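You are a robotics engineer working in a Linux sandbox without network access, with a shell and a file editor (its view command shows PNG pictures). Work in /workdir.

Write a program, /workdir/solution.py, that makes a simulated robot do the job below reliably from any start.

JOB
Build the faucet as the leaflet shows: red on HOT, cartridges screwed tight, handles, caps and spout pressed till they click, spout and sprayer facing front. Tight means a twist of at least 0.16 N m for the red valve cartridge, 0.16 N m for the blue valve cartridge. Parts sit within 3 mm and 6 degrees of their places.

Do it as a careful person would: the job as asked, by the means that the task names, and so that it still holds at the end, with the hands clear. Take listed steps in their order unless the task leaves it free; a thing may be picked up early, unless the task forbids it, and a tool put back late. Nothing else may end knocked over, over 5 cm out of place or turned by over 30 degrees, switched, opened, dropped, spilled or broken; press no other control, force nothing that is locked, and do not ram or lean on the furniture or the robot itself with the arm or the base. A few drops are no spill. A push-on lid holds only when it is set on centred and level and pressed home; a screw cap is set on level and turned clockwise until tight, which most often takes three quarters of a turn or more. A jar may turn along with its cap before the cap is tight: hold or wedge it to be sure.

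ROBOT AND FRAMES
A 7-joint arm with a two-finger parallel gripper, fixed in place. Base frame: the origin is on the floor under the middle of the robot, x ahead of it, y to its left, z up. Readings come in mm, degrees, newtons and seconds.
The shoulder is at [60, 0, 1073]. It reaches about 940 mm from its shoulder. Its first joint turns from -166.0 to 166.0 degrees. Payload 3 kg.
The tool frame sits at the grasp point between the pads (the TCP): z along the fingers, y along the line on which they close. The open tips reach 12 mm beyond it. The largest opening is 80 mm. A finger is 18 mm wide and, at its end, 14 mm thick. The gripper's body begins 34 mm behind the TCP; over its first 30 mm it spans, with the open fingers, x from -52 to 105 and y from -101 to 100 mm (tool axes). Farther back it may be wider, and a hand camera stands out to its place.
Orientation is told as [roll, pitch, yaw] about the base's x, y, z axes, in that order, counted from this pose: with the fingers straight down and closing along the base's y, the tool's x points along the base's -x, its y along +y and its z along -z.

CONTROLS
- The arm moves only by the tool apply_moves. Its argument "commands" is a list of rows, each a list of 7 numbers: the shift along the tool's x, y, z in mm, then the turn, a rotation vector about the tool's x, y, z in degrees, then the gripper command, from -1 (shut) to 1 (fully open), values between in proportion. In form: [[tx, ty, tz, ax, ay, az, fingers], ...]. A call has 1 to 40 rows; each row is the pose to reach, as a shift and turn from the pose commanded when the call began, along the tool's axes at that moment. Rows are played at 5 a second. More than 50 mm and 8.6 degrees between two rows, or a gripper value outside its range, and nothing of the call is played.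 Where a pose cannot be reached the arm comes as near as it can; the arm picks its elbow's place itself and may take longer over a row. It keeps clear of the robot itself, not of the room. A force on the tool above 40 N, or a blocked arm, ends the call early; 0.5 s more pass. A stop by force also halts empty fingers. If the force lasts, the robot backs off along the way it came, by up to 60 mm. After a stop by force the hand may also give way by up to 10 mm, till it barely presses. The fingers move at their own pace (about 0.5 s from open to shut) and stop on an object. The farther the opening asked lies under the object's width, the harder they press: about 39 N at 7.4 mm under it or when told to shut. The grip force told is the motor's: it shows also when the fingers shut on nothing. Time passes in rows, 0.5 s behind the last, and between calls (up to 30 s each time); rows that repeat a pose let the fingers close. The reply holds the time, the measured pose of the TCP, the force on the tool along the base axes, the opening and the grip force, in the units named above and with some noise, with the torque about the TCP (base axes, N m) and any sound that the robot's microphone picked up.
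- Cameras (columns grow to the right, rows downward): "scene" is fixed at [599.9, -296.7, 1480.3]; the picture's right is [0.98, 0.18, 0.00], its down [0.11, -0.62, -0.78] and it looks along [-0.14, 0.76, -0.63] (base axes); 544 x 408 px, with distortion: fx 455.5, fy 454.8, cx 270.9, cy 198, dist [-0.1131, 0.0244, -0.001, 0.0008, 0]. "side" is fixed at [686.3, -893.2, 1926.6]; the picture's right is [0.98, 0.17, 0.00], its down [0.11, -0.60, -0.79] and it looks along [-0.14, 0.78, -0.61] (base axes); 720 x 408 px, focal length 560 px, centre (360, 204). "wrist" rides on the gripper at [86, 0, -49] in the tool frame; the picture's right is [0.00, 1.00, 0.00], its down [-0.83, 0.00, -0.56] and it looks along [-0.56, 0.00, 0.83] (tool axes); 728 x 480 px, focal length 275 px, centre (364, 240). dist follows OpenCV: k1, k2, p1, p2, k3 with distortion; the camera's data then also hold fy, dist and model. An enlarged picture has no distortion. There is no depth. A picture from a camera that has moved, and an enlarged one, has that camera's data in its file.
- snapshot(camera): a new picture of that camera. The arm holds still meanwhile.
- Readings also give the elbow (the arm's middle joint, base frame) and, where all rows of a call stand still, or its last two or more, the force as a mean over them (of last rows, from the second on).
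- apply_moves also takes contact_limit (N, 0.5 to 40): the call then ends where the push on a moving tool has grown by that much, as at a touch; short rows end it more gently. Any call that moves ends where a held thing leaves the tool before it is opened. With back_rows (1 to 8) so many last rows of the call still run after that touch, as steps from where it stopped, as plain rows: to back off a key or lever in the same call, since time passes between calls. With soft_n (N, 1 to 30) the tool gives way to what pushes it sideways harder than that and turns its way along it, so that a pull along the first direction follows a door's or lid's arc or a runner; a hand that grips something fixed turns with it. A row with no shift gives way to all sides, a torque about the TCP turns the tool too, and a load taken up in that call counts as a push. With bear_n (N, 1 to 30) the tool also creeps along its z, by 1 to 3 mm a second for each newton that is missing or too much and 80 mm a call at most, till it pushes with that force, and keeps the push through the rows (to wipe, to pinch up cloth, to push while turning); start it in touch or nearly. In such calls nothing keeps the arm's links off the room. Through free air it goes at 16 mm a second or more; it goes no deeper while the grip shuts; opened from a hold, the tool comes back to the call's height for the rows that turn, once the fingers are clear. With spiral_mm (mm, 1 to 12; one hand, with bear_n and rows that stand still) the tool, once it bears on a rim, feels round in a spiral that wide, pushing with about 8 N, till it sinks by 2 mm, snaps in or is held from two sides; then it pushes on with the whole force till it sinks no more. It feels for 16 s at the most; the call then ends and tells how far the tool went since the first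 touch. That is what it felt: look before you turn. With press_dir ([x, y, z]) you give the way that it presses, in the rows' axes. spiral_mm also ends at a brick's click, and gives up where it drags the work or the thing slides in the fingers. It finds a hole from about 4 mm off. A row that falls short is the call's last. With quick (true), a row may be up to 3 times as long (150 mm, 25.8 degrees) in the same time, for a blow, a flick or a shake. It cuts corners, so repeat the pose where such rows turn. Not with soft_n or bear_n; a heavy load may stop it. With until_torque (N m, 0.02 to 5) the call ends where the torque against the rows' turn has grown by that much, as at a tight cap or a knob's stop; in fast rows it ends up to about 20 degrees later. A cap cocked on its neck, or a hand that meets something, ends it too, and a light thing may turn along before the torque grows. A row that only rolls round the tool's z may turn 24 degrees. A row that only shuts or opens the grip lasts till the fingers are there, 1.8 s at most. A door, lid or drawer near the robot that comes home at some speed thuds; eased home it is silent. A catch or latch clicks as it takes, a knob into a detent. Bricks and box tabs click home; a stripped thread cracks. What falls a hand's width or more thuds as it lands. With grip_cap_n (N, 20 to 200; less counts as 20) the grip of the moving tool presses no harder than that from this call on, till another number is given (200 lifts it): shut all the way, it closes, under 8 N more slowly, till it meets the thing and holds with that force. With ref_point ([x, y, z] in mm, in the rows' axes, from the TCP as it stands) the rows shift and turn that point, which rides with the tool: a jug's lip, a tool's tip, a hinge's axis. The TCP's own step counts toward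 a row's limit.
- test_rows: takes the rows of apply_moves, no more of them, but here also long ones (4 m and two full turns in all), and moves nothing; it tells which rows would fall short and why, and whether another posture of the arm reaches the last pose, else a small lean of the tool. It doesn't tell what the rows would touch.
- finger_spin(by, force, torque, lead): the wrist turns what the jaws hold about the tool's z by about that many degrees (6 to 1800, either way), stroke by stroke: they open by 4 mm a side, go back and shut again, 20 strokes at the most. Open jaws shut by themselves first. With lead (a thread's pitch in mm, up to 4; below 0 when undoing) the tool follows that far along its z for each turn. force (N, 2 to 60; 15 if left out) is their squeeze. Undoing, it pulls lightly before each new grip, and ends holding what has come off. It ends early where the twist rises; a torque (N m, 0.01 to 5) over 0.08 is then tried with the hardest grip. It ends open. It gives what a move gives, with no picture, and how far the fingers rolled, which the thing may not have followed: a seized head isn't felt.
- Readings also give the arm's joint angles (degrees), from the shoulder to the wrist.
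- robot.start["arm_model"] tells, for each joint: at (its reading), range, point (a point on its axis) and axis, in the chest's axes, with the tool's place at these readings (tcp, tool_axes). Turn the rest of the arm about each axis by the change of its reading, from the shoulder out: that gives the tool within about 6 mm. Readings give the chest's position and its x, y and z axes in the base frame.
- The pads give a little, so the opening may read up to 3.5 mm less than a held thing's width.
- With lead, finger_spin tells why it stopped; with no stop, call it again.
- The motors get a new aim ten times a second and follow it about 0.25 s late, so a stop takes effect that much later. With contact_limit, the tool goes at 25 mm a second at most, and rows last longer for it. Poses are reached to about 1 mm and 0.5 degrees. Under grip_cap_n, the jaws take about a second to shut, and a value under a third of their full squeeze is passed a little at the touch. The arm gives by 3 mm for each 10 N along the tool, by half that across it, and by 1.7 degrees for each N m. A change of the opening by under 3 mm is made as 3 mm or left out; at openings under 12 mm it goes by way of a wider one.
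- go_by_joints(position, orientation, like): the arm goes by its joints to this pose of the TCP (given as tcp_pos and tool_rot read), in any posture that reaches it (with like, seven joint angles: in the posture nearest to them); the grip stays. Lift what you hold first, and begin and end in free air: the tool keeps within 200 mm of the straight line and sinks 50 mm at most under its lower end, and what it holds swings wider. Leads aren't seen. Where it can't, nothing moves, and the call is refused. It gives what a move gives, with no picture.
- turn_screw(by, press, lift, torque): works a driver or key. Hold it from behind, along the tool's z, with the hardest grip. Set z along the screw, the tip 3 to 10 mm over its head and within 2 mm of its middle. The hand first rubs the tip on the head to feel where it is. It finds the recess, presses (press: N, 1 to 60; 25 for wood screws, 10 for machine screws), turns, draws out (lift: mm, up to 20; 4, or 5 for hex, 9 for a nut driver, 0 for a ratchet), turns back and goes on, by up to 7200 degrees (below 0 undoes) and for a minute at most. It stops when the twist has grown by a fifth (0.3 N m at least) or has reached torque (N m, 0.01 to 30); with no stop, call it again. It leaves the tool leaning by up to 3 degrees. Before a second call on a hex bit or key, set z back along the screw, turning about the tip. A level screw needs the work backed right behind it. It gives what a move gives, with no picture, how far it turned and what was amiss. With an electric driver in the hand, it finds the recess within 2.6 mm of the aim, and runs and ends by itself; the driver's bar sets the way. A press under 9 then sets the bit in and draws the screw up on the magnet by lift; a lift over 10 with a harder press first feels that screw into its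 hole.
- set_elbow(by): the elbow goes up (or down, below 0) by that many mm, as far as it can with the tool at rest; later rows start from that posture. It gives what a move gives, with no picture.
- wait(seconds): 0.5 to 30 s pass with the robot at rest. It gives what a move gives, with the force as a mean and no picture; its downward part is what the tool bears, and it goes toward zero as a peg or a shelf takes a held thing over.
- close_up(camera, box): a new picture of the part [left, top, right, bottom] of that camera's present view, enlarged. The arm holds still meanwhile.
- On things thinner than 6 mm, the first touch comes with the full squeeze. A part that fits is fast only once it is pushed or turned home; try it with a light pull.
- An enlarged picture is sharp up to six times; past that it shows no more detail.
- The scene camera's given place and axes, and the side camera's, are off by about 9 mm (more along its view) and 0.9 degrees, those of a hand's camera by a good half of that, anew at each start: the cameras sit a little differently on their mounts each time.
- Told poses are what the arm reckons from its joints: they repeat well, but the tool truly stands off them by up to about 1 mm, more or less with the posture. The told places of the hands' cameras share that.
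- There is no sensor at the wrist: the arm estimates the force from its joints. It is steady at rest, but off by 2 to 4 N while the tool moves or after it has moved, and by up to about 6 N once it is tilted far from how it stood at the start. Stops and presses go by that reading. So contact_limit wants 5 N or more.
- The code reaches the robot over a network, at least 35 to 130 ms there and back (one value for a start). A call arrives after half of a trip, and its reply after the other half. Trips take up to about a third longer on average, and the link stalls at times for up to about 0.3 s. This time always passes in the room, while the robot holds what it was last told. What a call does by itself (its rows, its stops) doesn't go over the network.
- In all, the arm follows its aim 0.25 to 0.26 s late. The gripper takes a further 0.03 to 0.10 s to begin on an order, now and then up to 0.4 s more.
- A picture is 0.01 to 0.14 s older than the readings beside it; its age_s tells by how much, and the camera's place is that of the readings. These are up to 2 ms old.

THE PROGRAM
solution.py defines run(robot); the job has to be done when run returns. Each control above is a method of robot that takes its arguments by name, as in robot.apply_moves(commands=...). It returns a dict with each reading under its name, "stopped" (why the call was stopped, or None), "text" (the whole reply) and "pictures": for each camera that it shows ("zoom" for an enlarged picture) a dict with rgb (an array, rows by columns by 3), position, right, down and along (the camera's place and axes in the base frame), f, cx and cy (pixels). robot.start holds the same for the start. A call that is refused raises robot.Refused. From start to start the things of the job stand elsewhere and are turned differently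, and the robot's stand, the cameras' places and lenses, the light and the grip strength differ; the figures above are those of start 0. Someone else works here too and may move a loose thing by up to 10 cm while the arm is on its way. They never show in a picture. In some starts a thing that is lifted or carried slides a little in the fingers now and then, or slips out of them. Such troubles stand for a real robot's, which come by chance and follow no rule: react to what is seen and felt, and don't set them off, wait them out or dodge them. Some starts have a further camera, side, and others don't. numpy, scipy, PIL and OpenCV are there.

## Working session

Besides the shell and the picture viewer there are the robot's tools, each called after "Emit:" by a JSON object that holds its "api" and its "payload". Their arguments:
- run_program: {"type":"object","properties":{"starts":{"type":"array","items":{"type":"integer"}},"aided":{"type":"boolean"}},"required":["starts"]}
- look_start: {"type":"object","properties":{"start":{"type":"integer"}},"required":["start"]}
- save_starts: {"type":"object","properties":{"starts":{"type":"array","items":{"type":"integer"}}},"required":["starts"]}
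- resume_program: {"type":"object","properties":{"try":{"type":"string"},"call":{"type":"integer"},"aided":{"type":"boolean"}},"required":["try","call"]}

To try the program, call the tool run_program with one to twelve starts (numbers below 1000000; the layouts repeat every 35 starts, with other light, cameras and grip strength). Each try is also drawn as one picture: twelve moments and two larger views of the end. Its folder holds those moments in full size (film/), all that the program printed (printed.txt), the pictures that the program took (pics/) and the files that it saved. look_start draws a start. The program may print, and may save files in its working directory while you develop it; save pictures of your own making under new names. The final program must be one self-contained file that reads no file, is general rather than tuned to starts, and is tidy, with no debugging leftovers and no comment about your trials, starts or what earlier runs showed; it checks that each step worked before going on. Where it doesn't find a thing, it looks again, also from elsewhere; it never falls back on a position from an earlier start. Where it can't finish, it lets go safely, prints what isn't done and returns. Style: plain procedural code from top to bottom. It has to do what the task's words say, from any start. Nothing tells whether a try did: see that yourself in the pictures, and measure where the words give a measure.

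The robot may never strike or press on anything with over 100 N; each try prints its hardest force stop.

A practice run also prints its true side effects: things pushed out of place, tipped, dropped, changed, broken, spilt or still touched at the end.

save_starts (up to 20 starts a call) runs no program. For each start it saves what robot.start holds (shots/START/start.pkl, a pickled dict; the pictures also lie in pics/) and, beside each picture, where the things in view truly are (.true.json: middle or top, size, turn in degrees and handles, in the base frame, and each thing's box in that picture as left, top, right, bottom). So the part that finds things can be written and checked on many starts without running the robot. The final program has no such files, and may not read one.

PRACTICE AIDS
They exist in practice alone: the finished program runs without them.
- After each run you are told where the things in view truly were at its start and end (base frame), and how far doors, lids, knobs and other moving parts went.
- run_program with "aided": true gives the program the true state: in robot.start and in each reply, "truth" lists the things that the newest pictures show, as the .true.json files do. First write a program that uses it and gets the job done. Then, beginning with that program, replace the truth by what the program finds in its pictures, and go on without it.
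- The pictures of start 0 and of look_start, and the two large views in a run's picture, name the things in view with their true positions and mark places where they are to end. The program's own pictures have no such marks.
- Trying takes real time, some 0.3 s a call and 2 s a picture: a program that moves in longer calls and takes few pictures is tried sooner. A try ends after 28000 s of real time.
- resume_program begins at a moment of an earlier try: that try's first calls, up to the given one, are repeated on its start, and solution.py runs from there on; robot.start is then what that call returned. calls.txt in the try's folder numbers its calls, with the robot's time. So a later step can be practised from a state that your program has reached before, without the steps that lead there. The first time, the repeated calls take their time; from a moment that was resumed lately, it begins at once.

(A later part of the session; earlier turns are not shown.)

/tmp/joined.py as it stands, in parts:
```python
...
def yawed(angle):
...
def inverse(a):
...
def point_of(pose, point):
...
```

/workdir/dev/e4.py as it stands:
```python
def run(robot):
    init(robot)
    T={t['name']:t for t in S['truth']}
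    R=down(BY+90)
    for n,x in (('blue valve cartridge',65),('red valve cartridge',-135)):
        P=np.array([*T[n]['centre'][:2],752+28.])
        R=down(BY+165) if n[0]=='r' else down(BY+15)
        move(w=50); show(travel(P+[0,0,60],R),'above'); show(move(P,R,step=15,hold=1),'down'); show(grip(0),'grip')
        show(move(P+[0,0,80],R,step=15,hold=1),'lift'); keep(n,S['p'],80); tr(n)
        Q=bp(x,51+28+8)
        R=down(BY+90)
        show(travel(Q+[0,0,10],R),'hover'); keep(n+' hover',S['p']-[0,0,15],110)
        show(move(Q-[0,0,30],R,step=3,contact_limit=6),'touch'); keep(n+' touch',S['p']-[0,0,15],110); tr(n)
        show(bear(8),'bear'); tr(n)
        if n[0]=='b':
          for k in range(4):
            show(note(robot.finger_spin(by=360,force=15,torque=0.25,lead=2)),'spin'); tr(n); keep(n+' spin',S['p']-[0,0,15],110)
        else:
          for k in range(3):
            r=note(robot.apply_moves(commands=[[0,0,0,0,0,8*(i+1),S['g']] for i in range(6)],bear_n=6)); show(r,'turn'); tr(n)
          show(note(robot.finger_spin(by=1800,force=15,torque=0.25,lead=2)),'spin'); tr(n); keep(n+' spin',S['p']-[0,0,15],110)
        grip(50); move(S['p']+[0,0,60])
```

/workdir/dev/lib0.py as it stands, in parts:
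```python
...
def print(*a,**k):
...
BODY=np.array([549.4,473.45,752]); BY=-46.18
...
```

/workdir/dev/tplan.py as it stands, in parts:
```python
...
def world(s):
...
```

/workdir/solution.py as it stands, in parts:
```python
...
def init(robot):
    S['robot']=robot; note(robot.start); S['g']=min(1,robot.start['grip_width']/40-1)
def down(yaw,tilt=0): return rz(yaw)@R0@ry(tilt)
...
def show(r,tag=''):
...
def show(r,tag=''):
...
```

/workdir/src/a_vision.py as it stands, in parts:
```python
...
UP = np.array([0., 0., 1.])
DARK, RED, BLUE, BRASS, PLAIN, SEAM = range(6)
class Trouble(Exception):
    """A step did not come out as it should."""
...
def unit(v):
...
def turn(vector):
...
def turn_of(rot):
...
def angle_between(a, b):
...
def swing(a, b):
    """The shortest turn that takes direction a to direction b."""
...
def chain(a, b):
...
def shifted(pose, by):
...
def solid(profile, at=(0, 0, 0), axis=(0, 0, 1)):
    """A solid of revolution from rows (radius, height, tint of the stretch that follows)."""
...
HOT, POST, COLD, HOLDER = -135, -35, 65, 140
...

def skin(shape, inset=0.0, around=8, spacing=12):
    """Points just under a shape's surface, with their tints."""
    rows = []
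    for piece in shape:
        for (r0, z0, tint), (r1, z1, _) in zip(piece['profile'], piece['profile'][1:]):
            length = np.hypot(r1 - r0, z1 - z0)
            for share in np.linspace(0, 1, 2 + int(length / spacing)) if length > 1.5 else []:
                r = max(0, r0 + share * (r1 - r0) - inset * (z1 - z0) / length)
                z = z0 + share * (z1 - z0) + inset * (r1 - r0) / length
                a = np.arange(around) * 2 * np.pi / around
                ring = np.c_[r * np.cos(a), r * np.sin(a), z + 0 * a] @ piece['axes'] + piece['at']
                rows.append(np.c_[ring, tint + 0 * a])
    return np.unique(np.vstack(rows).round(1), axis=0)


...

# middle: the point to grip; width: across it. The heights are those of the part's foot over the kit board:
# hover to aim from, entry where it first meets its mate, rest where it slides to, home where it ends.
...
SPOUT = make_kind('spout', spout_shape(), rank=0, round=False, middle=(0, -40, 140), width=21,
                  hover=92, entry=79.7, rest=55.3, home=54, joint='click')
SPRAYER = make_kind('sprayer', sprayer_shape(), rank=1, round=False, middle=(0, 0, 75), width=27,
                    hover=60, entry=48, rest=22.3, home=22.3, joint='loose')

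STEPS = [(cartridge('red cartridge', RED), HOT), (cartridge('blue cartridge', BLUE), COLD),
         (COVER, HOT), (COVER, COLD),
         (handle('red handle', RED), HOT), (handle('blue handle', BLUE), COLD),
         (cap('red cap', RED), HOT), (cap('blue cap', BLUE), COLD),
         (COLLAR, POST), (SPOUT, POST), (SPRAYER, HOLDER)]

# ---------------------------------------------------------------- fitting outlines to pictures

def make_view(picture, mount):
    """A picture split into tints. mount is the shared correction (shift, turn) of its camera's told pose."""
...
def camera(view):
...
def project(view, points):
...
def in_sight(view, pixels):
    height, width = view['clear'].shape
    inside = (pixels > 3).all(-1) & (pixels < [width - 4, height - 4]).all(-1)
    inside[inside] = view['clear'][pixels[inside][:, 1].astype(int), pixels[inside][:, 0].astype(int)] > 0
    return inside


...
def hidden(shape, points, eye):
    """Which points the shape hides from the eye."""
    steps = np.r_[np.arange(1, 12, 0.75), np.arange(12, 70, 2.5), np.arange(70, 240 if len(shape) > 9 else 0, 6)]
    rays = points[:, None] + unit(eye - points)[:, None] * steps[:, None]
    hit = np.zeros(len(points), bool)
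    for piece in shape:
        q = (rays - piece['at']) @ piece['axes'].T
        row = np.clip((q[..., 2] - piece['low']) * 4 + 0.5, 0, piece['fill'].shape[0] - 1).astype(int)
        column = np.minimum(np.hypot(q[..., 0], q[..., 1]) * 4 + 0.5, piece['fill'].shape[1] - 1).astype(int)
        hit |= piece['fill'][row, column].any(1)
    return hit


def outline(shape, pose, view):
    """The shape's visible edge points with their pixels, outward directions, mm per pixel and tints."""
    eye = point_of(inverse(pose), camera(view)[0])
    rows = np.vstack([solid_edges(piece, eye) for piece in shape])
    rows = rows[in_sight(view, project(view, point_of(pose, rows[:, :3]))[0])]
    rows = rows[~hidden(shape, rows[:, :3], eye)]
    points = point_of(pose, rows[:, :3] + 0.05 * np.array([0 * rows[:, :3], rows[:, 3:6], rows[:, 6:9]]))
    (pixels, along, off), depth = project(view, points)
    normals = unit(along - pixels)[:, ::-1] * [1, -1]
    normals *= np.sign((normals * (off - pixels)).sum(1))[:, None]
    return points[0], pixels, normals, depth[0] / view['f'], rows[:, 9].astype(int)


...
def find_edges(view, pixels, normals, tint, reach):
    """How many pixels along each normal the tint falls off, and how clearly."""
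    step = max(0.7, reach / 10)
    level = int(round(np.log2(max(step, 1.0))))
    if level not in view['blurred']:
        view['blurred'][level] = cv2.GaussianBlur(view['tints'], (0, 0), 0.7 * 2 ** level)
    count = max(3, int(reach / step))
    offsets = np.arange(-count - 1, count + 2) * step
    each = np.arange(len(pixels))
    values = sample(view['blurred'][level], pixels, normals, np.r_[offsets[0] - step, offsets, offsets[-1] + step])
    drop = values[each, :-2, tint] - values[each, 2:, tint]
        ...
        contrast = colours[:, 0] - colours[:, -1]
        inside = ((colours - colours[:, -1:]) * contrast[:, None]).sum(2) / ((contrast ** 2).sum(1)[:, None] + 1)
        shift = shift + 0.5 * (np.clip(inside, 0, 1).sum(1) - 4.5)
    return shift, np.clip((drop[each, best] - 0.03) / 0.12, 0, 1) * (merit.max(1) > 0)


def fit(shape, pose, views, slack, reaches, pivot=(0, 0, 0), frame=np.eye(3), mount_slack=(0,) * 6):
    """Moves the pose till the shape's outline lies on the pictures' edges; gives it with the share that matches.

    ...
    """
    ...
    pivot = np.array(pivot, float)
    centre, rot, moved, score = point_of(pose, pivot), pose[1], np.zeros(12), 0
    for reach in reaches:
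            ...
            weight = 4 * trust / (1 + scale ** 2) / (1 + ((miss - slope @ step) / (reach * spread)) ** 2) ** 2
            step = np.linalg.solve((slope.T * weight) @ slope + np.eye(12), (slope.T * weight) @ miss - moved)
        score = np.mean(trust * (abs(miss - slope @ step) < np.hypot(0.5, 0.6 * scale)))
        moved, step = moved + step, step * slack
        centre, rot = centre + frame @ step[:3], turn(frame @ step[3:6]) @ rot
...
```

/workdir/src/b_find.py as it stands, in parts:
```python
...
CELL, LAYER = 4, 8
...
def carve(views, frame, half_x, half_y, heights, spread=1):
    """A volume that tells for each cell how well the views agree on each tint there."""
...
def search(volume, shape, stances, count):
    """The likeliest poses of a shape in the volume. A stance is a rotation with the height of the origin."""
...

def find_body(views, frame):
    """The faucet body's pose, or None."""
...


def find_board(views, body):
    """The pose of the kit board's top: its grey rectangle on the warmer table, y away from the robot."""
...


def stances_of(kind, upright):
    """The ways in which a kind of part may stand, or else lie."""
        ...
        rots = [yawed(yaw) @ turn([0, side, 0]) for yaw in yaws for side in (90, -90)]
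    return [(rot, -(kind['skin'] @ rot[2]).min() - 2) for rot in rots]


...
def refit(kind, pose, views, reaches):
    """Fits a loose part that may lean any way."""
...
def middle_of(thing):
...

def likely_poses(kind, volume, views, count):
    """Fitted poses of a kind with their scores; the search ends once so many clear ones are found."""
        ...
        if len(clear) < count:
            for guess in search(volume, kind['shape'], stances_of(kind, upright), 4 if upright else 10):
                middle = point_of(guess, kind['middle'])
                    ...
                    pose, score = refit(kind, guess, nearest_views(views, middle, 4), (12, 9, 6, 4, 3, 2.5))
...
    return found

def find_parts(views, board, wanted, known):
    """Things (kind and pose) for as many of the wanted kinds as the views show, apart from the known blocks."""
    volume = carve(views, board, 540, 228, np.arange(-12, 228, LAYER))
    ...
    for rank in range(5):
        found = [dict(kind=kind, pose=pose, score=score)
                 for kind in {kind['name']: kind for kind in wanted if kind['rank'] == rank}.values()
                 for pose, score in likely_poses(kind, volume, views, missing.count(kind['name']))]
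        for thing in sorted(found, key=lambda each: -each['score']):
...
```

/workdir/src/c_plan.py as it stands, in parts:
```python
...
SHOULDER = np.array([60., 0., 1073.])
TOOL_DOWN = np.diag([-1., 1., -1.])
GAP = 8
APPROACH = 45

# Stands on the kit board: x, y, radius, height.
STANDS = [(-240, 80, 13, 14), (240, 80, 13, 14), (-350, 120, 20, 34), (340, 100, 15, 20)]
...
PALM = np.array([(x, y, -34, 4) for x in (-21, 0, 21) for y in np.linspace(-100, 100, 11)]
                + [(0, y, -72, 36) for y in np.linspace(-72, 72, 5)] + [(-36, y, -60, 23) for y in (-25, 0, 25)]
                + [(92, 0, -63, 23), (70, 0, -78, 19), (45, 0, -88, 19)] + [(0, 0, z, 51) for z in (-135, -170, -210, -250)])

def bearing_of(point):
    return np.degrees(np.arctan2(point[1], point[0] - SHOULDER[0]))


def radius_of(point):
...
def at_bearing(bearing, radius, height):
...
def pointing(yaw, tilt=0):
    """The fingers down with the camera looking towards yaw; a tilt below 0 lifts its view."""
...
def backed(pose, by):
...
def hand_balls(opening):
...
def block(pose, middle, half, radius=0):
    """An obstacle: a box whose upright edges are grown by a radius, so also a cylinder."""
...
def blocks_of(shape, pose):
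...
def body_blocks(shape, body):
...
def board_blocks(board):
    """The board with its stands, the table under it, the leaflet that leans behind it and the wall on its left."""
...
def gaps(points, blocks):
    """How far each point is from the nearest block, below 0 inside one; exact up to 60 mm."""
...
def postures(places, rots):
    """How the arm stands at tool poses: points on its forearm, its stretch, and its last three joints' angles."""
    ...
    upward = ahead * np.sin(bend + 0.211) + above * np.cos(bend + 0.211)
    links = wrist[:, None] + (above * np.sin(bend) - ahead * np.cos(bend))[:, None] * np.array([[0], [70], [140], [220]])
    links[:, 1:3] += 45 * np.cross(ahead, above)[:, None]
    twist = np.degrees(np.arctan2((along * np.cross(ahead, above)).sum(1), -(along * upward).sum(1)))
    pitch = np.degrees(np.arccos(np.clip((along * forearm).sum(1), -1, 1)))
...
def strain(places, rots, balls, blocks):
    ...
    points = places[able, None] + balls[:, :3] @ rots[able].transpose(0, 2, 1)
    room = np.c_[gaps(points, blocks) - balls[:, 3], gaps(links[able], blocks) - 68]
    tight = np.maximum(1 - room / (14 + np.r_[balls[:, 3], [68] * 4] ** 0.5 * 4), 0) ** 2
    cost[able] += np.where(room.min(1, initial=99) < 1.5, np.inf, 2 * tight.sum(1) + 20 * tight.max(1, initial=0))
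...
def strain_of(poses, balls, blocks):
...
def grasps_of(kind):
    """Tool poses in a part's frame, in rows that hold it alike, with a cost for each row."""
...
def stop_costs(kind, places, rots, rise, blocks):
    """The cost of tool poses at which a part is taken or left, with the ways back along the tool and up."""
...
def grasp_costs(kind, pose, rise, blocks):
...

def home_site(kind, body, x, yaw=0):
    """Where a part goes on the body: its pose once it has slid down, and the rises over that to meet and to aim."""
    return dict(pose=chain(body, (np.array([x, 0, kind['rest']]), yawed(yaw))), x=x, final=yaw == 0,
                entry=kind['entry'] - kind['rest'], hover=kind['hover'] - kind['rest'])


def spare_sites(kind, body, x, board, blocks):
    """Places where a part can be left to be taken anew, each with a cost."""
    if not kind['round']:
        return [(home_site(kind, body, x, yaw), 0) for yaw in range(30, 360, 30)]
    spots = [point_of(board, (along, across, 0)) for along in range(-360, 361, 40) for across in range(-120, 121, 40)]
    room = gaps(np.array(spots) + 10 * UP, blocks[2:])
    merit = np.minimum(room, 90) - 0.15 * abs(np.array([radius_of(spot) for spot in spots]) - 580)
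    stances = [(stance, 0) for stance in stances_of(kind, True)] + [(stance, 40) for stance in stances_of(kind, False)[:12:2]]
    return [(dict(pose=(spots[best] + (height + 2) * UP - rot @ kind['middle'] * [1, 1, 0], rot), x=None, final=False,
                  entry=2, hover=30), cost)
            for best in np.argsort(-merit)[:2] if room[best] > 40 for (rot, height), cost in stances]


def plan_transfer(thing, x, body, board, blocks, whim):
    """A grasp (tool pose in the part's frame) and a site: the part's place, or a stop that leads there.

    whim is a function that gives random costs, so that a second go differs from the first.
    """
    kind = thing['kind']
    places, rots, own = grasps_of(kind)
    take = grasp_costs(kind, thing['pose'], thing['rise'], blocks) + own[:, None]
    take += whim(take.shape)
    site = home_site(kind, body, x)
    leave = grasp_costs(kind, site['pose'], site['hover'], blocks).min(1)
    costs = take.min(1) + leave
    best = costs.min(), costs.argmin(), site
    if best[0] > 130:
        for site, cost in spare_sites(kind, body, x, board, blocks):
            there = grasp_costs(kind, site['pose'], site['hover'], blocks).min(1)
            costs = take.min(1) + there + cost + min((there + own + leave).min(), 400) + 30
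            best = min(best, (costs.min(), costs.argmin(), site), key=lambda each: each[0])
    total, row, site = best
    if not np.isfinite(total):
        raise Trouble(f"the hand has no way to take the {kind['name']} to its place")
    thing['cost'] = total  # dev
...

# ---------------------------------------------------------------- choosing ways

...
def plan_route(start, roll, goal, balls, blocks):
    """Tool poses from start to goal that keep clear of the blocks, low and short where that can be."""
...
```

View /tmp/m.png

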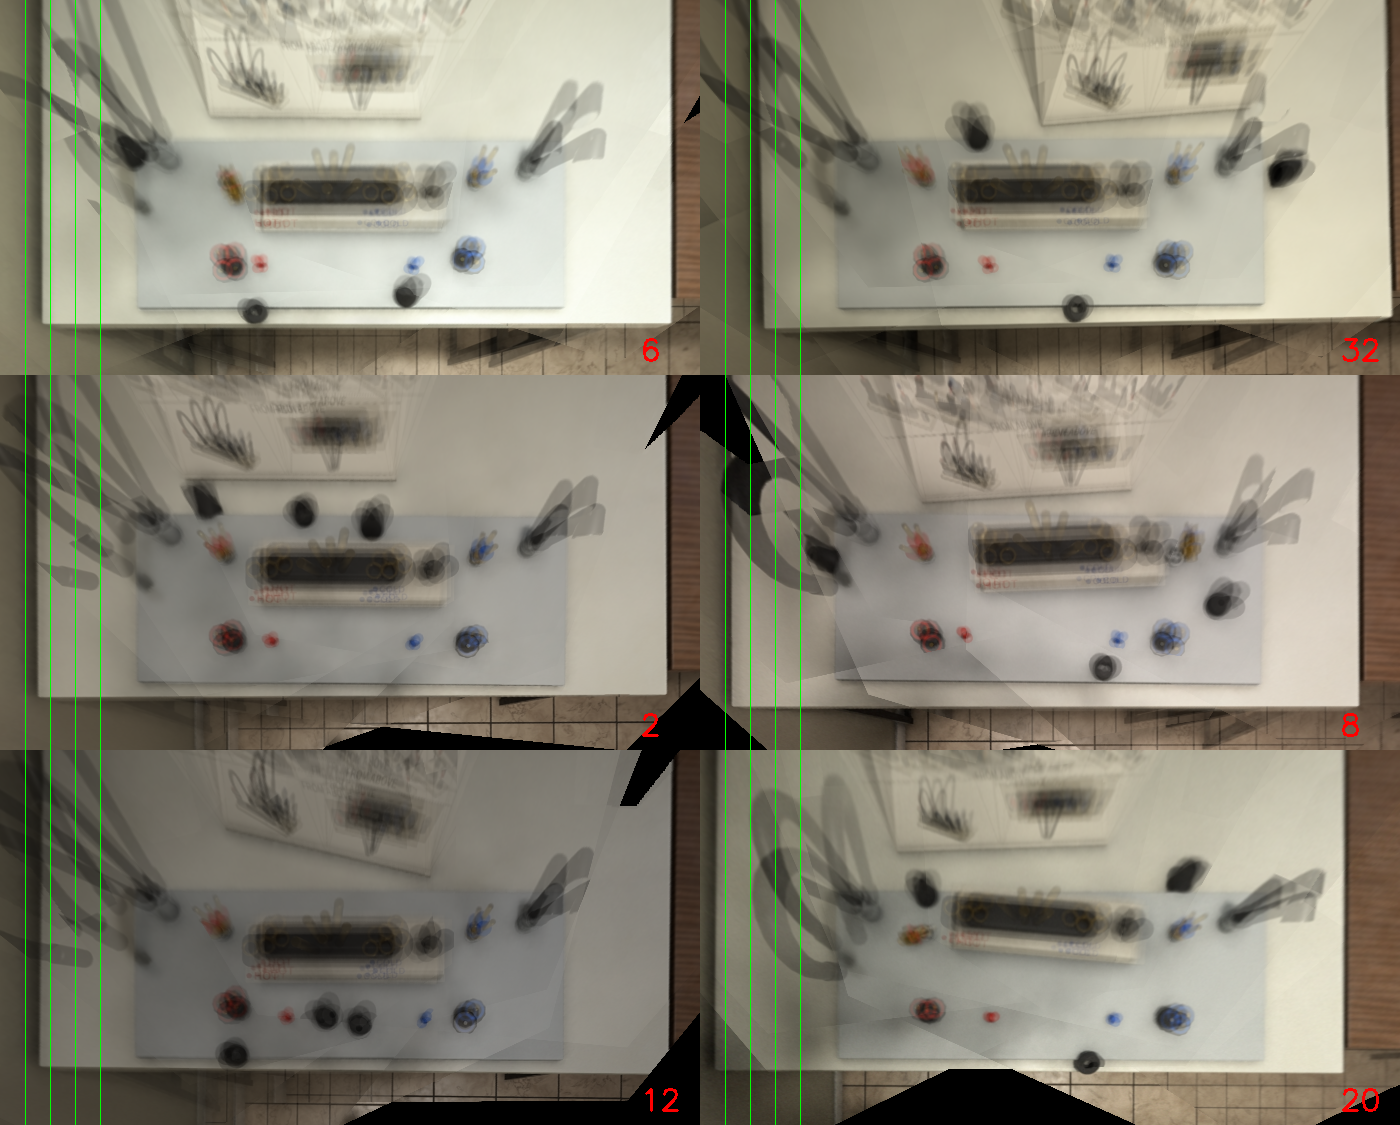

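```bash
cd /workdir; python3 - <<'EOF'
p='src/c_plan.py'; s=open(p).read()
s=s.replace('''    links = wrist[:, None] + (above * np.sin(bend) - ahead * np.cos(bend))[:, None] * np.array([[0], [70], [140], [220]])
    links[:, 1:3] += 45 * np.cross(ahead, above)[:, None]
''','''    links = wrist[:, None] - FOREARM[:, :1] * forearm[:, None] + FOREARM[:, 1:2] * np.cross(along, out)[:, None]
''')
s=s.replace('''

def bearing_of''','''
# Balls (back from the wrist, to its right, radius) round the forearm.
FOREARM = np.array([(0, 0, 58), (0, 80, 58), (70, 85, 46), (135, 65, 49), (200, 20, 62), (270, 0, 62)])


def bearing_of''',1).replace("-250)])\n\n\n#","-250)])\n\n#")
s=s.replace("gaps(links[able], blocks) - 68]","gaps(links[able], blocks) - FOREARM[:, 2]]").replace("[68] * 4]","FOREARM[:, 2]]")
open(p,'w').write(s)
EOF
cat > dev/t6.py <<'EOF'
from tplan import *
for s in (5,6,30,8,2):
    body,board,things=world(s)
    th=min(things[2:4],key=lambda t:point_of(inverse(board),t['pose'][0])[0]); rest=[t for t in things[4:]]
    for wall in (-550,-580,-610,-900):
      for leaf in (1,0):
        line='%d wall %d leaf %d'%(s,wall,leaf)
        B=board_blocks(board); B[3]=block(board,(wall-100,0,300),(100,900,600))
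        if not leaf: del B[2]
        for yaw in (0,30,60,90,None):
            R=[dict(t,pose=(t['pose'][0],yawed(yaw)@t['pose'][1])) if t['kind'] is SPOUT else t for t in rest if yaw is not None or t['kind'] is not SPOUT] if yaw is not None else [t for t in rest if t['kind'] is not SPOUT]
            c=grasp_costs(COVER,th['pose'],50,B+body_blocks(BODY,body)+sum([blocks_of(t['kind']['shape'],t['pose']) for t in R],[]))
            i=np.unravel_index(c.argmin(),c.shape); z=board[1].T@th['pose'][1]@grasps_of(COVER)[1][i][:,2]
            line+=' | %s: %.0f z(%.1f %.1f) n%d'%(yaw,c.min(),z[0],z[1],np.isfinite(c).sum())
        print(line)
EOF
cd dev; python3 t6.py
```

```text
5 wall -550 leaf 1 | 0: inf z(0.0 0.0) n0 | 30: 29 z(0.2 0.6) n38 | 60: 21 z(0.0 0.6) n100 | 90: 11 z(0.0 0.3) n310 | None: 2 z(0.0 0.0) n740
5 wall -550 leaf 0 | 0: inf z(0.0 0.0) n0 | 30: 29 z(0.2 0.6) n38 | 60: 21 z(0.0 0.6) n100 | 90: 11 z(0.0 0.3) n310 | None: 2 z(0.0 0.0) n740
5 wall -580 leaf 1 | 0: 54 z(0.4 -0.1) n1 | 30: 20 z(0.2 0.6) n58 | 60: 15 z(0.1 0.5) n125 | 90: 9 z(0.1 0.2) n337 | None: 2 z(0.0 0.0) n770
5 wall -580 leaf 0 | 0: 54 z(0.4 -0.1) n1 | 30: 20 z(0.2 0.6) n58 | 60: 15 z(0.1 0.5) n125 | 90: 9 z(0.1 0.2) n337 | None: 2 z(0.0 0.0) n770
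5 wall -610 leaf 1 | 0: 48 z(0.4 -0.1) n1 | 30: 19 z(0.3 0.5) n77 | 60: 13 z(0.4 -0.0) n144 | 90: 9 z(0.1 0.2) n356 | None: 2 z(0.0 0.0) n789
5 wall -610 leaf 0 | 0: 48 z(0.4 -0.1) n1 | 30: 19 z(0.3 0.5) n77 | 60: 13 z(0.4 -0.0) n144 | 90: 9 z(0.1 0.2) n356 | None: 2 z(0.0 0.0) n789
5 wall -900 leaf 1 | 0: 23 z(0.5 0.3) n25 | 30: 19 z(0.3 0.5) n110 | 60: 13 z(0.4 -0.0) n177 | 90: 9 z(0.1 0.2) n389 | None: 2 z(0.0 0.0) n822
5 wall -900 leaf 0 | 0: 23 z(0.5 0.3) n25 | 30: 19 z(0.3 0.5) n110 | 60: 13 z(0.4 -0.0) n177 | 90: 9 z(0.1 0.2) n389 | None: 2 z(0.0 0.0) n822
6 wall -550 leaf 1 | 0: inf z(0.0 -0.0) n0 | 30: inf z(0.0 -0.0) n0 | 60: inf z(0.0 -0.0) n0 | 90: inf z(0.0 -0.0) n0 | None: 39 z(-0.4 0.4) n17
6 wall -550 leaf 0 | 0: inf z(0.0 -0.0) n0 | 30: inf z(0.0 -0.0) n0 | 60: inf z(0.0 -0.0) n0 | 90: inf z(0.0 -0.0) n0 | None: 39 z(-0.4 0.4) n17
6 wall -580 leaf 1 | 0: inf z(0.0 -0.0) n0 | 30: inf z(0.0 -0.0) n0 | 60: inf z(0.0 -0.0) n0 | 90: inf z(0.0 -0.0) n0 | None: 39 z(-0.4 0.4) n17
6 wall -580 leaf 0 | 0: inf z(0.0 -0.0) n0 | 30: inf z(0.0 -0.0) n0 | 60: inf z(0.0 -0.0) n0 | 90: inf z(0.0 -0.0) n0 | None: 39 z(-0.4 0.4) n17
6 wall -610 leaf 1 | 0: inf z(0.0 -0.0) n0 | 30: inf z(0.0 -0.0) n0 | 60: inf z(0.0 -0.0) n0 | 90: inf z(0.0 -0.0) n0 | None: 39 z(-0.4 0.4) n17
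6 wall -610 leaf 0 | 0: inf z(0.0 -0.0) n0 | 30: inf z(0.0 -0.0) n0 | 60: inf z(0.0 -0.0) n0 | 90: inf z(0.0 -0.0) n0 | None: 39 z(-0.4 0.4) n17
6 wall -900 leaf 1 | 0: inf z(0.0 -0.0) n0 | 30: inf z(0.0 -0.0) n0 | 60: inf z(0.0 -0.0) n0 | 90: inf z(0.0 -0.0) n0 | None: 39 z(-0.4 0.4) n17
6 wall -900 leaf 0 | 0: inf z(0.0 -0.0) n0 | 30: inf z(0.0 -0.0) n0 | 60: inf z(0.0 -0.0) n0 | 90: inf z(0.0 -0.0) n0 | None: 39 z(-0.4 0.4) n17
30 wall -550 leaf 1 | 0: inf z(0.0 0.0) n0 | 30: 59 z(0.2 0.7) n4 | 60: 48 z(0.2 0.6) n18 | 90: 47 z(0.1 0.5) n27 | None: 12 z(-0.3 0.3) n143
30 wall -550 leaf 0 | 0: inf z(0.0 0.0) n0 | 30: 59 z(0.2 0.7) n4 | 60: 48 z(0.2 0.6) n18 | 90: 47 z(0.1 0.5) n27 | None: 12 z(-0.3 0.3) n149
30 wall -580 leaf 1 | 0: inf z(0.0 0.0) n0 | 30: 48 z(0.2 0.8) n8 | 60: 39 z(0.2 0.6) n22 | 90: 37 z(0.2 0.6) n31 | None: 12 z(-0.3 0.3) n147
30 wall -580 leaf 0 | 0: inf z(0.0 0.0) n0 | 30: 48 z(0.2 0.8) n8 | 60: 39 z(0.2 0.6) n22 | 90: 37 z(0.2 0.6) n31 | None: 12 z(-0.3 0.3) n153
30 wall -610 leaf 1 | 0: inf z(0.0 0.0) n0 | 30: 48 z(0.2 0.8) n8 | 60: 39 z(0.2 0.6) n22 | 90: 37 z(0.2 0.6) n31 | None: 12 z(-0.3 0.3) n147
30 wall -610 leaf 0 | 0: inf z(0.0 0.0) n0 | 30: 48 z(0.2 0.8) n8 | 60: 39 z(0.2 0.6) n22 | 90: 37 z(0.2 0.6) n31 | None: 12 z(-0.3 0.3) n153
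30 wall -900 leaf 1 | 0: inf z(0.0 0.0) n0 | 30: 48 z(0.2 0.8) n8 | 60: 39 z(0.2 0.6) n22 | 90: 37 z(0.2 0.6) n31 | None: 12 z(-0.3 0.3) n147
30 wall -900 leaf 0 | 0: inf z(0.0 0.0) n0 | 30: 48 z(0.2 0.8) n8 | 60: 39 z(0.2 0.6) n22 | 90: 37 z(0.2 0.6) n31 | None: 12 z(-0.3 0.3) n153
8 wall -550 leaf 1 | 0: inf z(-0.4 -0.0) n0 | 30: 38 z(0.2 0.1) n5 | 60: 14 z(0.1 0.2) n54 | 90: 4 z(0.1 0.1) n92 | None: 3 z(0.0 0.0) n168
8 wall -550 leaf 0 | 0: inf z(-0.4 -0.0) n0 | 30: 38 z(0.2 0.1) n5 | 60: 14 z(0.1 0.2) n54 | 90: 4 z(0.1 0.1) n92 | None: 3 z(0.0 0.0) n168
8 wall -580 leaf 1 | 0: inf z(-0.4 -0.0) n0 | 30: 26 z(0.2 0.3) n42 | 60: 9 z(0.2 0.1) n104 | 90: 4 z(0.1 0.1) n147 | None: 3 z(0.0 0.0) n223
8 wall -580 leaf 0 | 0: inf z(-0.4 -0.0) n0 | 30: 26 z(0.2 0.3) n42 | 60: 9 z(0.2 0.1) n104 | 90: 4 z(0.1 0.1) n147 | None: 3 z(0.0 0.0) n223
8 wall -610 leaf 1 | 0: 35 z(0.3 0.2) n20 | 30: 22 z(0.3 0.2) n89 | 60: 8 z(0.2 0.1) n151 | 90: 4 z(0.1 0.1) n194 | None: 3 z(0.0 0.0) n270
8 wall -610 leaf 0 | 0: 35 z(0.3 0.2) n20 | 30: 22 z(0.3 0.2) n89 | 60: 8 z(0.2 0.1) n151 | 90: 4 z(0.1 0.1) n194 | None: 3 z(0.0 0.0) n270
8 wall -900 leaf 1 | 0: 25 z(0.4 0.3) n45 | 30: 21 z(0.3 0.2) n114 | 60: 8 z(0.2 0.1) n176 | 90: 4 z(0.1 0.1) n219 | None: 3 z(0.0 0.0) n295
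8 wall -900 leaf 0 | 0: 25 z(0.4 0.3) n45 | 30: 21 z(0.3 0.2) n114 | 60: 8 z(0.2 0.1) n176 | 90: 4 z(0.1 0.1) n219 | None: 3 z(0.0 0.0) n295
2 wall -550 leaf 1 | 0: 44 z(0.0 0.1) n4 | 30: 46 z(0.0 0.1) n4 | 60: inf z(0.0 0.4) n0 | 90: inf z(0.0 0.4) n0 | None: 13 z(0.0 0.2) n27
2 wall -550 leaf 0 | 0: 27 z(-0.5 -0.0) n19 | 30: 28 z(-0.5 -0.0) n17 | 60: 31 z(-0.5 -0.0) n7 | 90: inf z(0.0 0.4) n0 | None: 8 z(-0.2 0.2) n119
2 wall -580 leaf 1 | 0: 44 z(0.0 0.1) n4 | 30: 46 z(0.0 0.1) n4 | 60: inf z(0.0 0.4) n0 | 90: inf z(0.0 0.4) n0 | None: 13 z(0.0 0.2) n27
2 wall -580 leaf 0 | 0: 27 z(-0.5 -0.0) n19 | 30: 28 z(-0.5 -0.0) n17 | 60: 31 z(-0.5 -0.0) n7 | 90: inf z(0.0 0.4) n0 | None: 8 z(-0.2 0.2) n119
2 wall -610 leaf 1 | 0: 44 z(0.0 0.1) n4 | 30: 46 z(0.0 0.1) n4 | 60: inf z(0.0 0.4) n0 | 90: inf z(0.0 0.4) n0 | None: 13 z(0.0 0.2) n27
2 wall -610 leaf 0 | 0: 27 z(-0.5 -0.0) n19 | 30: 28 z(-0.5 -0.0) n17 | 60: 31 z(-0.5 -0.0) n7 | 90: inf z(0.0 0.4) n0 | None: 8 z(-0.2 0.2) n119
2 wall -900 leaf 1 | 0: 44 z(0.0 0.1) n4 | 30: 46 z(0.0 0.1) n4 | 60: inf z(0.0 0.4) n0 | 90: inf z(0.0 0.4) n0 | None: 13 z(0.0 0.2) n27
2 wall -900 leaf 0 | 0: 27 z(-0.5 -0.0) n19 | 30: 28 z(-0.5 -0.0) n17 | 60: 31 z(-0.5 -0.0) n7 | 90: inf z(0.0 0.4) n0 | None: 8 z(-0.2 0.2) n119
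```

```bash
cd /workdir; python3 - <<'EOF'
p='src/c_plan.py'; s=open(p).read()
old=s[s.index("def home_site("):s.index("# ---------------------------------------------------------------- choosing ways")]
new='''def home_site(kind, body, x, yaw=0):
    """Where a part goes on the body: its pose once it has slid down, and the rises over that to meet and to aim."""
    return dict(pose=chain(body, (np.array([x, 0, kind['rest']]), yawed(yaw))), x=x, final=yaw == 0, cost=0,
                entry=kind['entry'] - kind['rest'], hover=kind['hover'] - kind['rest'])


def stand_sites(kind, foot, board):
    return [dict(pose=(foot, board[1] @ yawed(yaw)), x=None, final=False, cost=15, entry=kind['stand'], hover=kind['stand'] + 14)
            for yaw in range(0, 360, 30)]


def board_sites(kind, board, blocks):
    """Free spots on the board where a round part may stand or lie."""
    spots = point_of(board, [(x, y, 0) for x in range(-360, 361, 20) for y in range(-120, 121, 20)])
    room = gaps(spots + 20 * UP, blocks[2:])
    merit = np.minimum(room, 80) - 0.1 * abs(np.array([radius_of(spot) for spot in spots]) - 560)
    stances = [(stance, 0) for stance in stances_of(kind, True)] + [(stance, 40) for stance in stances_of(kind, False)[:12:2]]
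    sites = []
    for _ in range(3):
        spot = spots[merit.argmax()]
        if room[merit.argmax()] > 42:
            sites += [dict(pose=(spot + height * UP - rot @ kind['middle'] * [1, 1, 0], rot), x=None, final=False, cost=cost,
                           entry=0, hover=25) for (rot, height), cost in stances]
        merit[np.linalg.norm(spots - spot, axis=1) < 130] = -999
    return sites


def plan_move(thing, sites, blocks, whim, then=None):
    """The cheapest way to take a thing to one of the sites: its cost, the tool's pose in the part's frame and the site.

    whim is the size of random costs that make a second go differ from the first; then is a site to be reached later.
    """
    kind = thing['kind']
    places, rots, own = grasps_of(kind)
    take = grasp_costs(kind, thing['pose'], thing['rise'], blocks) + own[:, None]
    take += whim * np.random.random(own.shape)[:, None] + whim * np.random.random(take.shape[1])
    later = grasp_costs(kind, then['pose'], then['hover'], blocks).min(1) + own if then else None
    best = dict(cost=np.inf)
    for site in sites if np.isfinite(take.min()) else []:
        leave = grasp_costs(kind, site['pose'], site['hover'], blocks).min(1)
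        costs = take.min(1) + leave + site['cost'] + (min((leave + later).min(), 250) + 30 if then else 0)
        if costs.min() < best['cost']:
            grasp = costs.argmin(), take[costs.argmin()].argmin()
            best = dict(cost=costs.min(), grasp=(places[grasp], rots[grasp]), site=site)
    return best


'''
s=s.replace(old,new)
s=s.replace("""# Stands on the kit board: x, y, radius, height.""","""# The kit board's stands: x, y, radius, height.""")
open(p,'w').write(s)
p='src/b_find.py'; s=open(p).read()
s=s.replace("-(kind['skin'] @ rot[2]).min() - 2) for rot","-(kind['skin'] @ rot[2]).min()) for rot")
old=s[s.index("def find_body("):s.index("def find_board(")]
new='''def find_body(views, frame, shape):
    """The pose of the faucet body, with what is built on it so far, or None."""
    volume = carve(views, frame, 520, 320, np.arange(-24, 132, LAYER), 7)
    deck = [solid([(0, 26, DARK), (28, 26, DARK), (28, 38, DARK), (0, 38, DARK)], (x, 0, 0)) for x in (-85, 15)]
    stances = [(yawed(yaw), height) for yaw in range(0, 360, 4) for height in (-24, -12, 0, 12, 24)]
    guesses = search(volume, [piece for piece in shape if piece['at'][1] == 0] + deck, stances, 6)
    fits = [fit(shape, pose, views, (8, 8, 8, 0, 0, 3), (14, 10, 7, 5, 4), (0, 0, 40)) for pose in guesses]
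    pose, score = max(fits, key=lambda found: found[1], default=(None, 0))
    return pose if score > 0.16 else None


'''
s=s.replace(old,new)
s=s.replace("""            for guess in search(volume, kind['shape'], stances_of(kind, upright), 4 if upright else 10):""",
"""            stances = [(rot, height + level) for rot, height in stances_of(kind, upright) for level in levels]
            for guess in search(volume, kind['shape'], stances, (4 if upright else 10) + 2 * len(levels)):""")
s=s.replace("def likely_poses(kind, volume, views, count):","def likely_poses(kind, volume, views, count, levels):")
s=s.replace("missing.count(kind['name']))]","missing.count(kind['name']), levels)]")
s=s.replace('''def find_parts(views, board, wanted, known):
    """Things (kind and pose) for as many of the wanted kinds as the views show, apart from the known blocks."""''','''def find_parts(views, board, wanted, known, levels):
    """Things (kind and pose) for as many of the wanted kinds as the views show, apart from the known blocks.

    levels are the heights over the board on which the things may rest.
    """''')
s=s.replace("found = [dict(kind=kind, pose=pose, score=score)","found = [dict(kind=kind, pose=pose, score=score, rise=50)")
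s=s.replace("""                    found += [(pose, score)] * bool(score > 0.3)
                    clear += [point_of(pose, kind['middle'])] * bool(score > 0.72)""","""                    score += 0.1 * (pose[1][2, 2] > 0.98)
                    if score > 0.35:
                        found.append((pose, score))
                    if score > 0.8:
                        clear.append(point_of(pose, kind['middle']))""")
open(p,'w').write(s)
p='src/a_vision.py'; s=open(p).read()
s=s.replace("hover=92, entry=79.7, rest=55.3, home=54, joint='click')","hover=92, entry=79.7, rest=55.3, home=54, joint='click', stand=34)")
s=s.replace("hover=60, entry=48, rest=22.3, home=22.3, joint='loose')","hover=60, entry=48, rest=22.3, home=22.3, joint='loose', stand=20)")
old=s[s.index("def skin("):s.index("# middle: the point to grip")]
new='''def inside(piece, points):
    q = (points - piece['at']) @ piece['axes'].T
    row = np.clip((q[..., 2] - piece['low']) * 4 + 0.5, 0, piece['fill'].shape[0] - 1).astype(int)
    column = np.minimum(np.hypot(q[..., 0], q[..., 1]) * 4 + 0.5, piece['fill'].shape[1] - 1).astype(int)
    return piece['fill'][row, column] > 0


def skin(shape, inset=0.0, around=8, spacing=12):
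    """Points just under a shape's surface, with their tints, but for those that a later solid encloses."""
    rows = np.zeros((0, 4))
    for piece in shape:
        rows = rows[~inside(piece, rows[:, :3])]
        for (r0, z0, tint), (r1, z1, _) in zip(piece['profile'], piece['profile'][1:]):
            length = np.hypot(r1 - r0, z1 - z0)
            for share in np.linspace(0, 1, 2 + int(length / spacing)) if length > 1.5 else []:
                r = max(0, r0 + share * (r1 - r0) - inset * (z1 - z0) / length)
                z = z0 + share * (z1 - z0) + inset * (r1 - r0) / length
                a = np.arange(around) * 2 * np.pi / around
                ring = np.c_[r * np.cos(a), r * np.sin(a), z + 0 * a] @ piece['axes'] + piece['at']
                rows = np.vstack([rows, np.c_[ring, tint + 0 * a]])
    return np.unique(rows.round(1), axis=0)


def moved(shape, by):
    return [dict(piece, at=piece['at'] + by) for piece in shape]


def plain(shape):
    """The shape as something that hides edges and shows none."""
    return [dict(piece, profile=piece['profile'] * [1, 1, 0] + [0, 0, PLAIN]) for piece in shape]


def make_kind(name, shape, middle, **facts):
    points = np.unique(skin(shape)[:, :3], axis=0)
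    return dict(name=name, shape=shape, skin=points, middle=np.array(middle, float),
                size=np.linalg.norm(points - middle, axis=1).max(), **facts)


'''
s=s.replace(old,new)
old=s[s.index("    hit = np.zeros(len(points), bool)"):s.index("def outline(")]
s=s.replace(old,"    return np.any([inside(piece, rays).any(1) for piece in shape], 0)\n\n\n")
s=s.replace("np.arange(70, 240 if len(shape) > 9 else 0, 6)","np.arange(70, 240 if len(shape) > 12 else 0, 6)")
s=s.replace("""    inside = (pixels > 3).all(-1) & (pixels < [width - 4, height - 4]).all(-1)
    inside[inside] = view['clear'][pixels[inside][:, 1].astype(int), pixels[inside][:, 0].astype(int)] > 0
    return inside
""","""    shown = (pixels > 3).all(-1) & (pixels < [width - 4, height - 4]).all(-1)
    shown[shown] = view['clear'][pixels[shown][:, 1].astype(int), pixels[shown][:, 0].astype(int)] > 0
    return shown


def screened(view, groups):
    \"\"\"The view without what lies behind groups of balls (x, y, z, radius).\"\"\"
    clear = view['clear'].copy()
    ring = np.array([yawed(angle)[:2, 0] for angle in range(0, 360, 30)])
    for balls in groups:
        pixels, depth = project(view, balls[:, :3])
        if depth.min() > 20:
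            corners = pixels[:, None] + ring * (balls[:, 3] * view['f'] / depth + 2)[:, None, None]
            cv2.fillConvexPoly(clear, cv2.convexHull(corners.reshape(-1, 2).astype(np.int32)), 0)
    return dict(view, clear=clear)


def behind(view, things):
    \"\"\"The view without what the things hide.\"\"\"
    groups = [point_of(thing['pose'], skin([piece], spacing=99)[:, :3]) for thing in things for piece in thing['kind']['shape']]
    return screened(view, [np.c_[points, np.full(len(points), 2)] for points in groups])
""")
s=s.replace("""        inside = ((colours - colours[:, -1:]) * contrast[:, None]).sum(2) / ((contrast ** 2).sum(1)[:, None] + 1)
        shift = shift + 0.5 * (np.clip(inside, 0, 1).sum(1) - 4.5)""","""        share = ((colours - colours[:, -1:]) * contrast[:, None]).sum(2) / ((contrast ** 2).sum(1)[:, None] + 1)
        shift = shift + 0.5 * (np.clip(share, 0, 1).sum(1) - 4.5)""")
s=s.replace("centre, rot, moved, score =","centre, rot, gone, score =").replace("@ miss - moved)","@ miss - gone)").replace("moved, step = moved + step,","gone, step = gone + step,")
open(p,'w').write(s)
EOF
cat > src/d_move.py <<'EOF'
# ---------------------------------------------------------------- moving the hand
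# A job is a dict with the robot, its last readings and all that is known of the kit.

def note(job, reply):
    rot = Rotation.from_euler('xyz', reply['tool_rot'], degrees=True).as_matrix() @ TOOL_DOWN
    job.update(reading=reply, tool=(np.array(reply['tcp_pos'], float), rot))
    job['snaps'] += sum('snap' in line or 'click' in line for line in reply['text'].splitlines() if line.startswith('heard'))


def call(job, control, **arguments):
    """Runs a control and tells why it stopped early, if it did."""
    reply = getattr(job['robot'], control)(**arguments)
    note(job, reply)
    log_call(job, control, arguments)  # dev
    if job['held'] and reply['grip_width'] < job['held']['kind']['width'] / 3:
        name, job['held'] = job['held']['kind']['name'], None
        raise Trouble(f'the {name} slipped out of the fingers')
    return reply['stopped']


def play(job, poses, **options):
    """Moves the tool through poses, one a row, and tells why it stopped early, if it did."""
    while poses:
        rows = []
        for pose in poses[:40]:
            shift, rot = chain(inverse(job['tool']), pose)
            if np.linalg.norm(turn_of(rot)) > 150:
                break
            rows.append([*shift, *turn_of(rot), job['opening'] / 40 - 1])
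        stopped = call(job, 'apply_moves', commands=np.array(rows).tolist(), **options)
        if stopped or 'bear_n' in options:
            return stopped
        if 'out of reach' in job['reading']['text'] and max(apart(job['tool'], poses[len(rows) - 1])) > 3:
            raise Trouble('the arm fell short')
        poses = poses[len(rows):]
        poses = line(job['tool'], poses[0], 32) + poses[1:] if poses else []
    return None


def apart(a, b):
    """The distance and the angle between two poses."""
    return np.linalg.norm(a[0] - b[0]), np.linalg.norm(turn_of(a[1].T @ b[1]))


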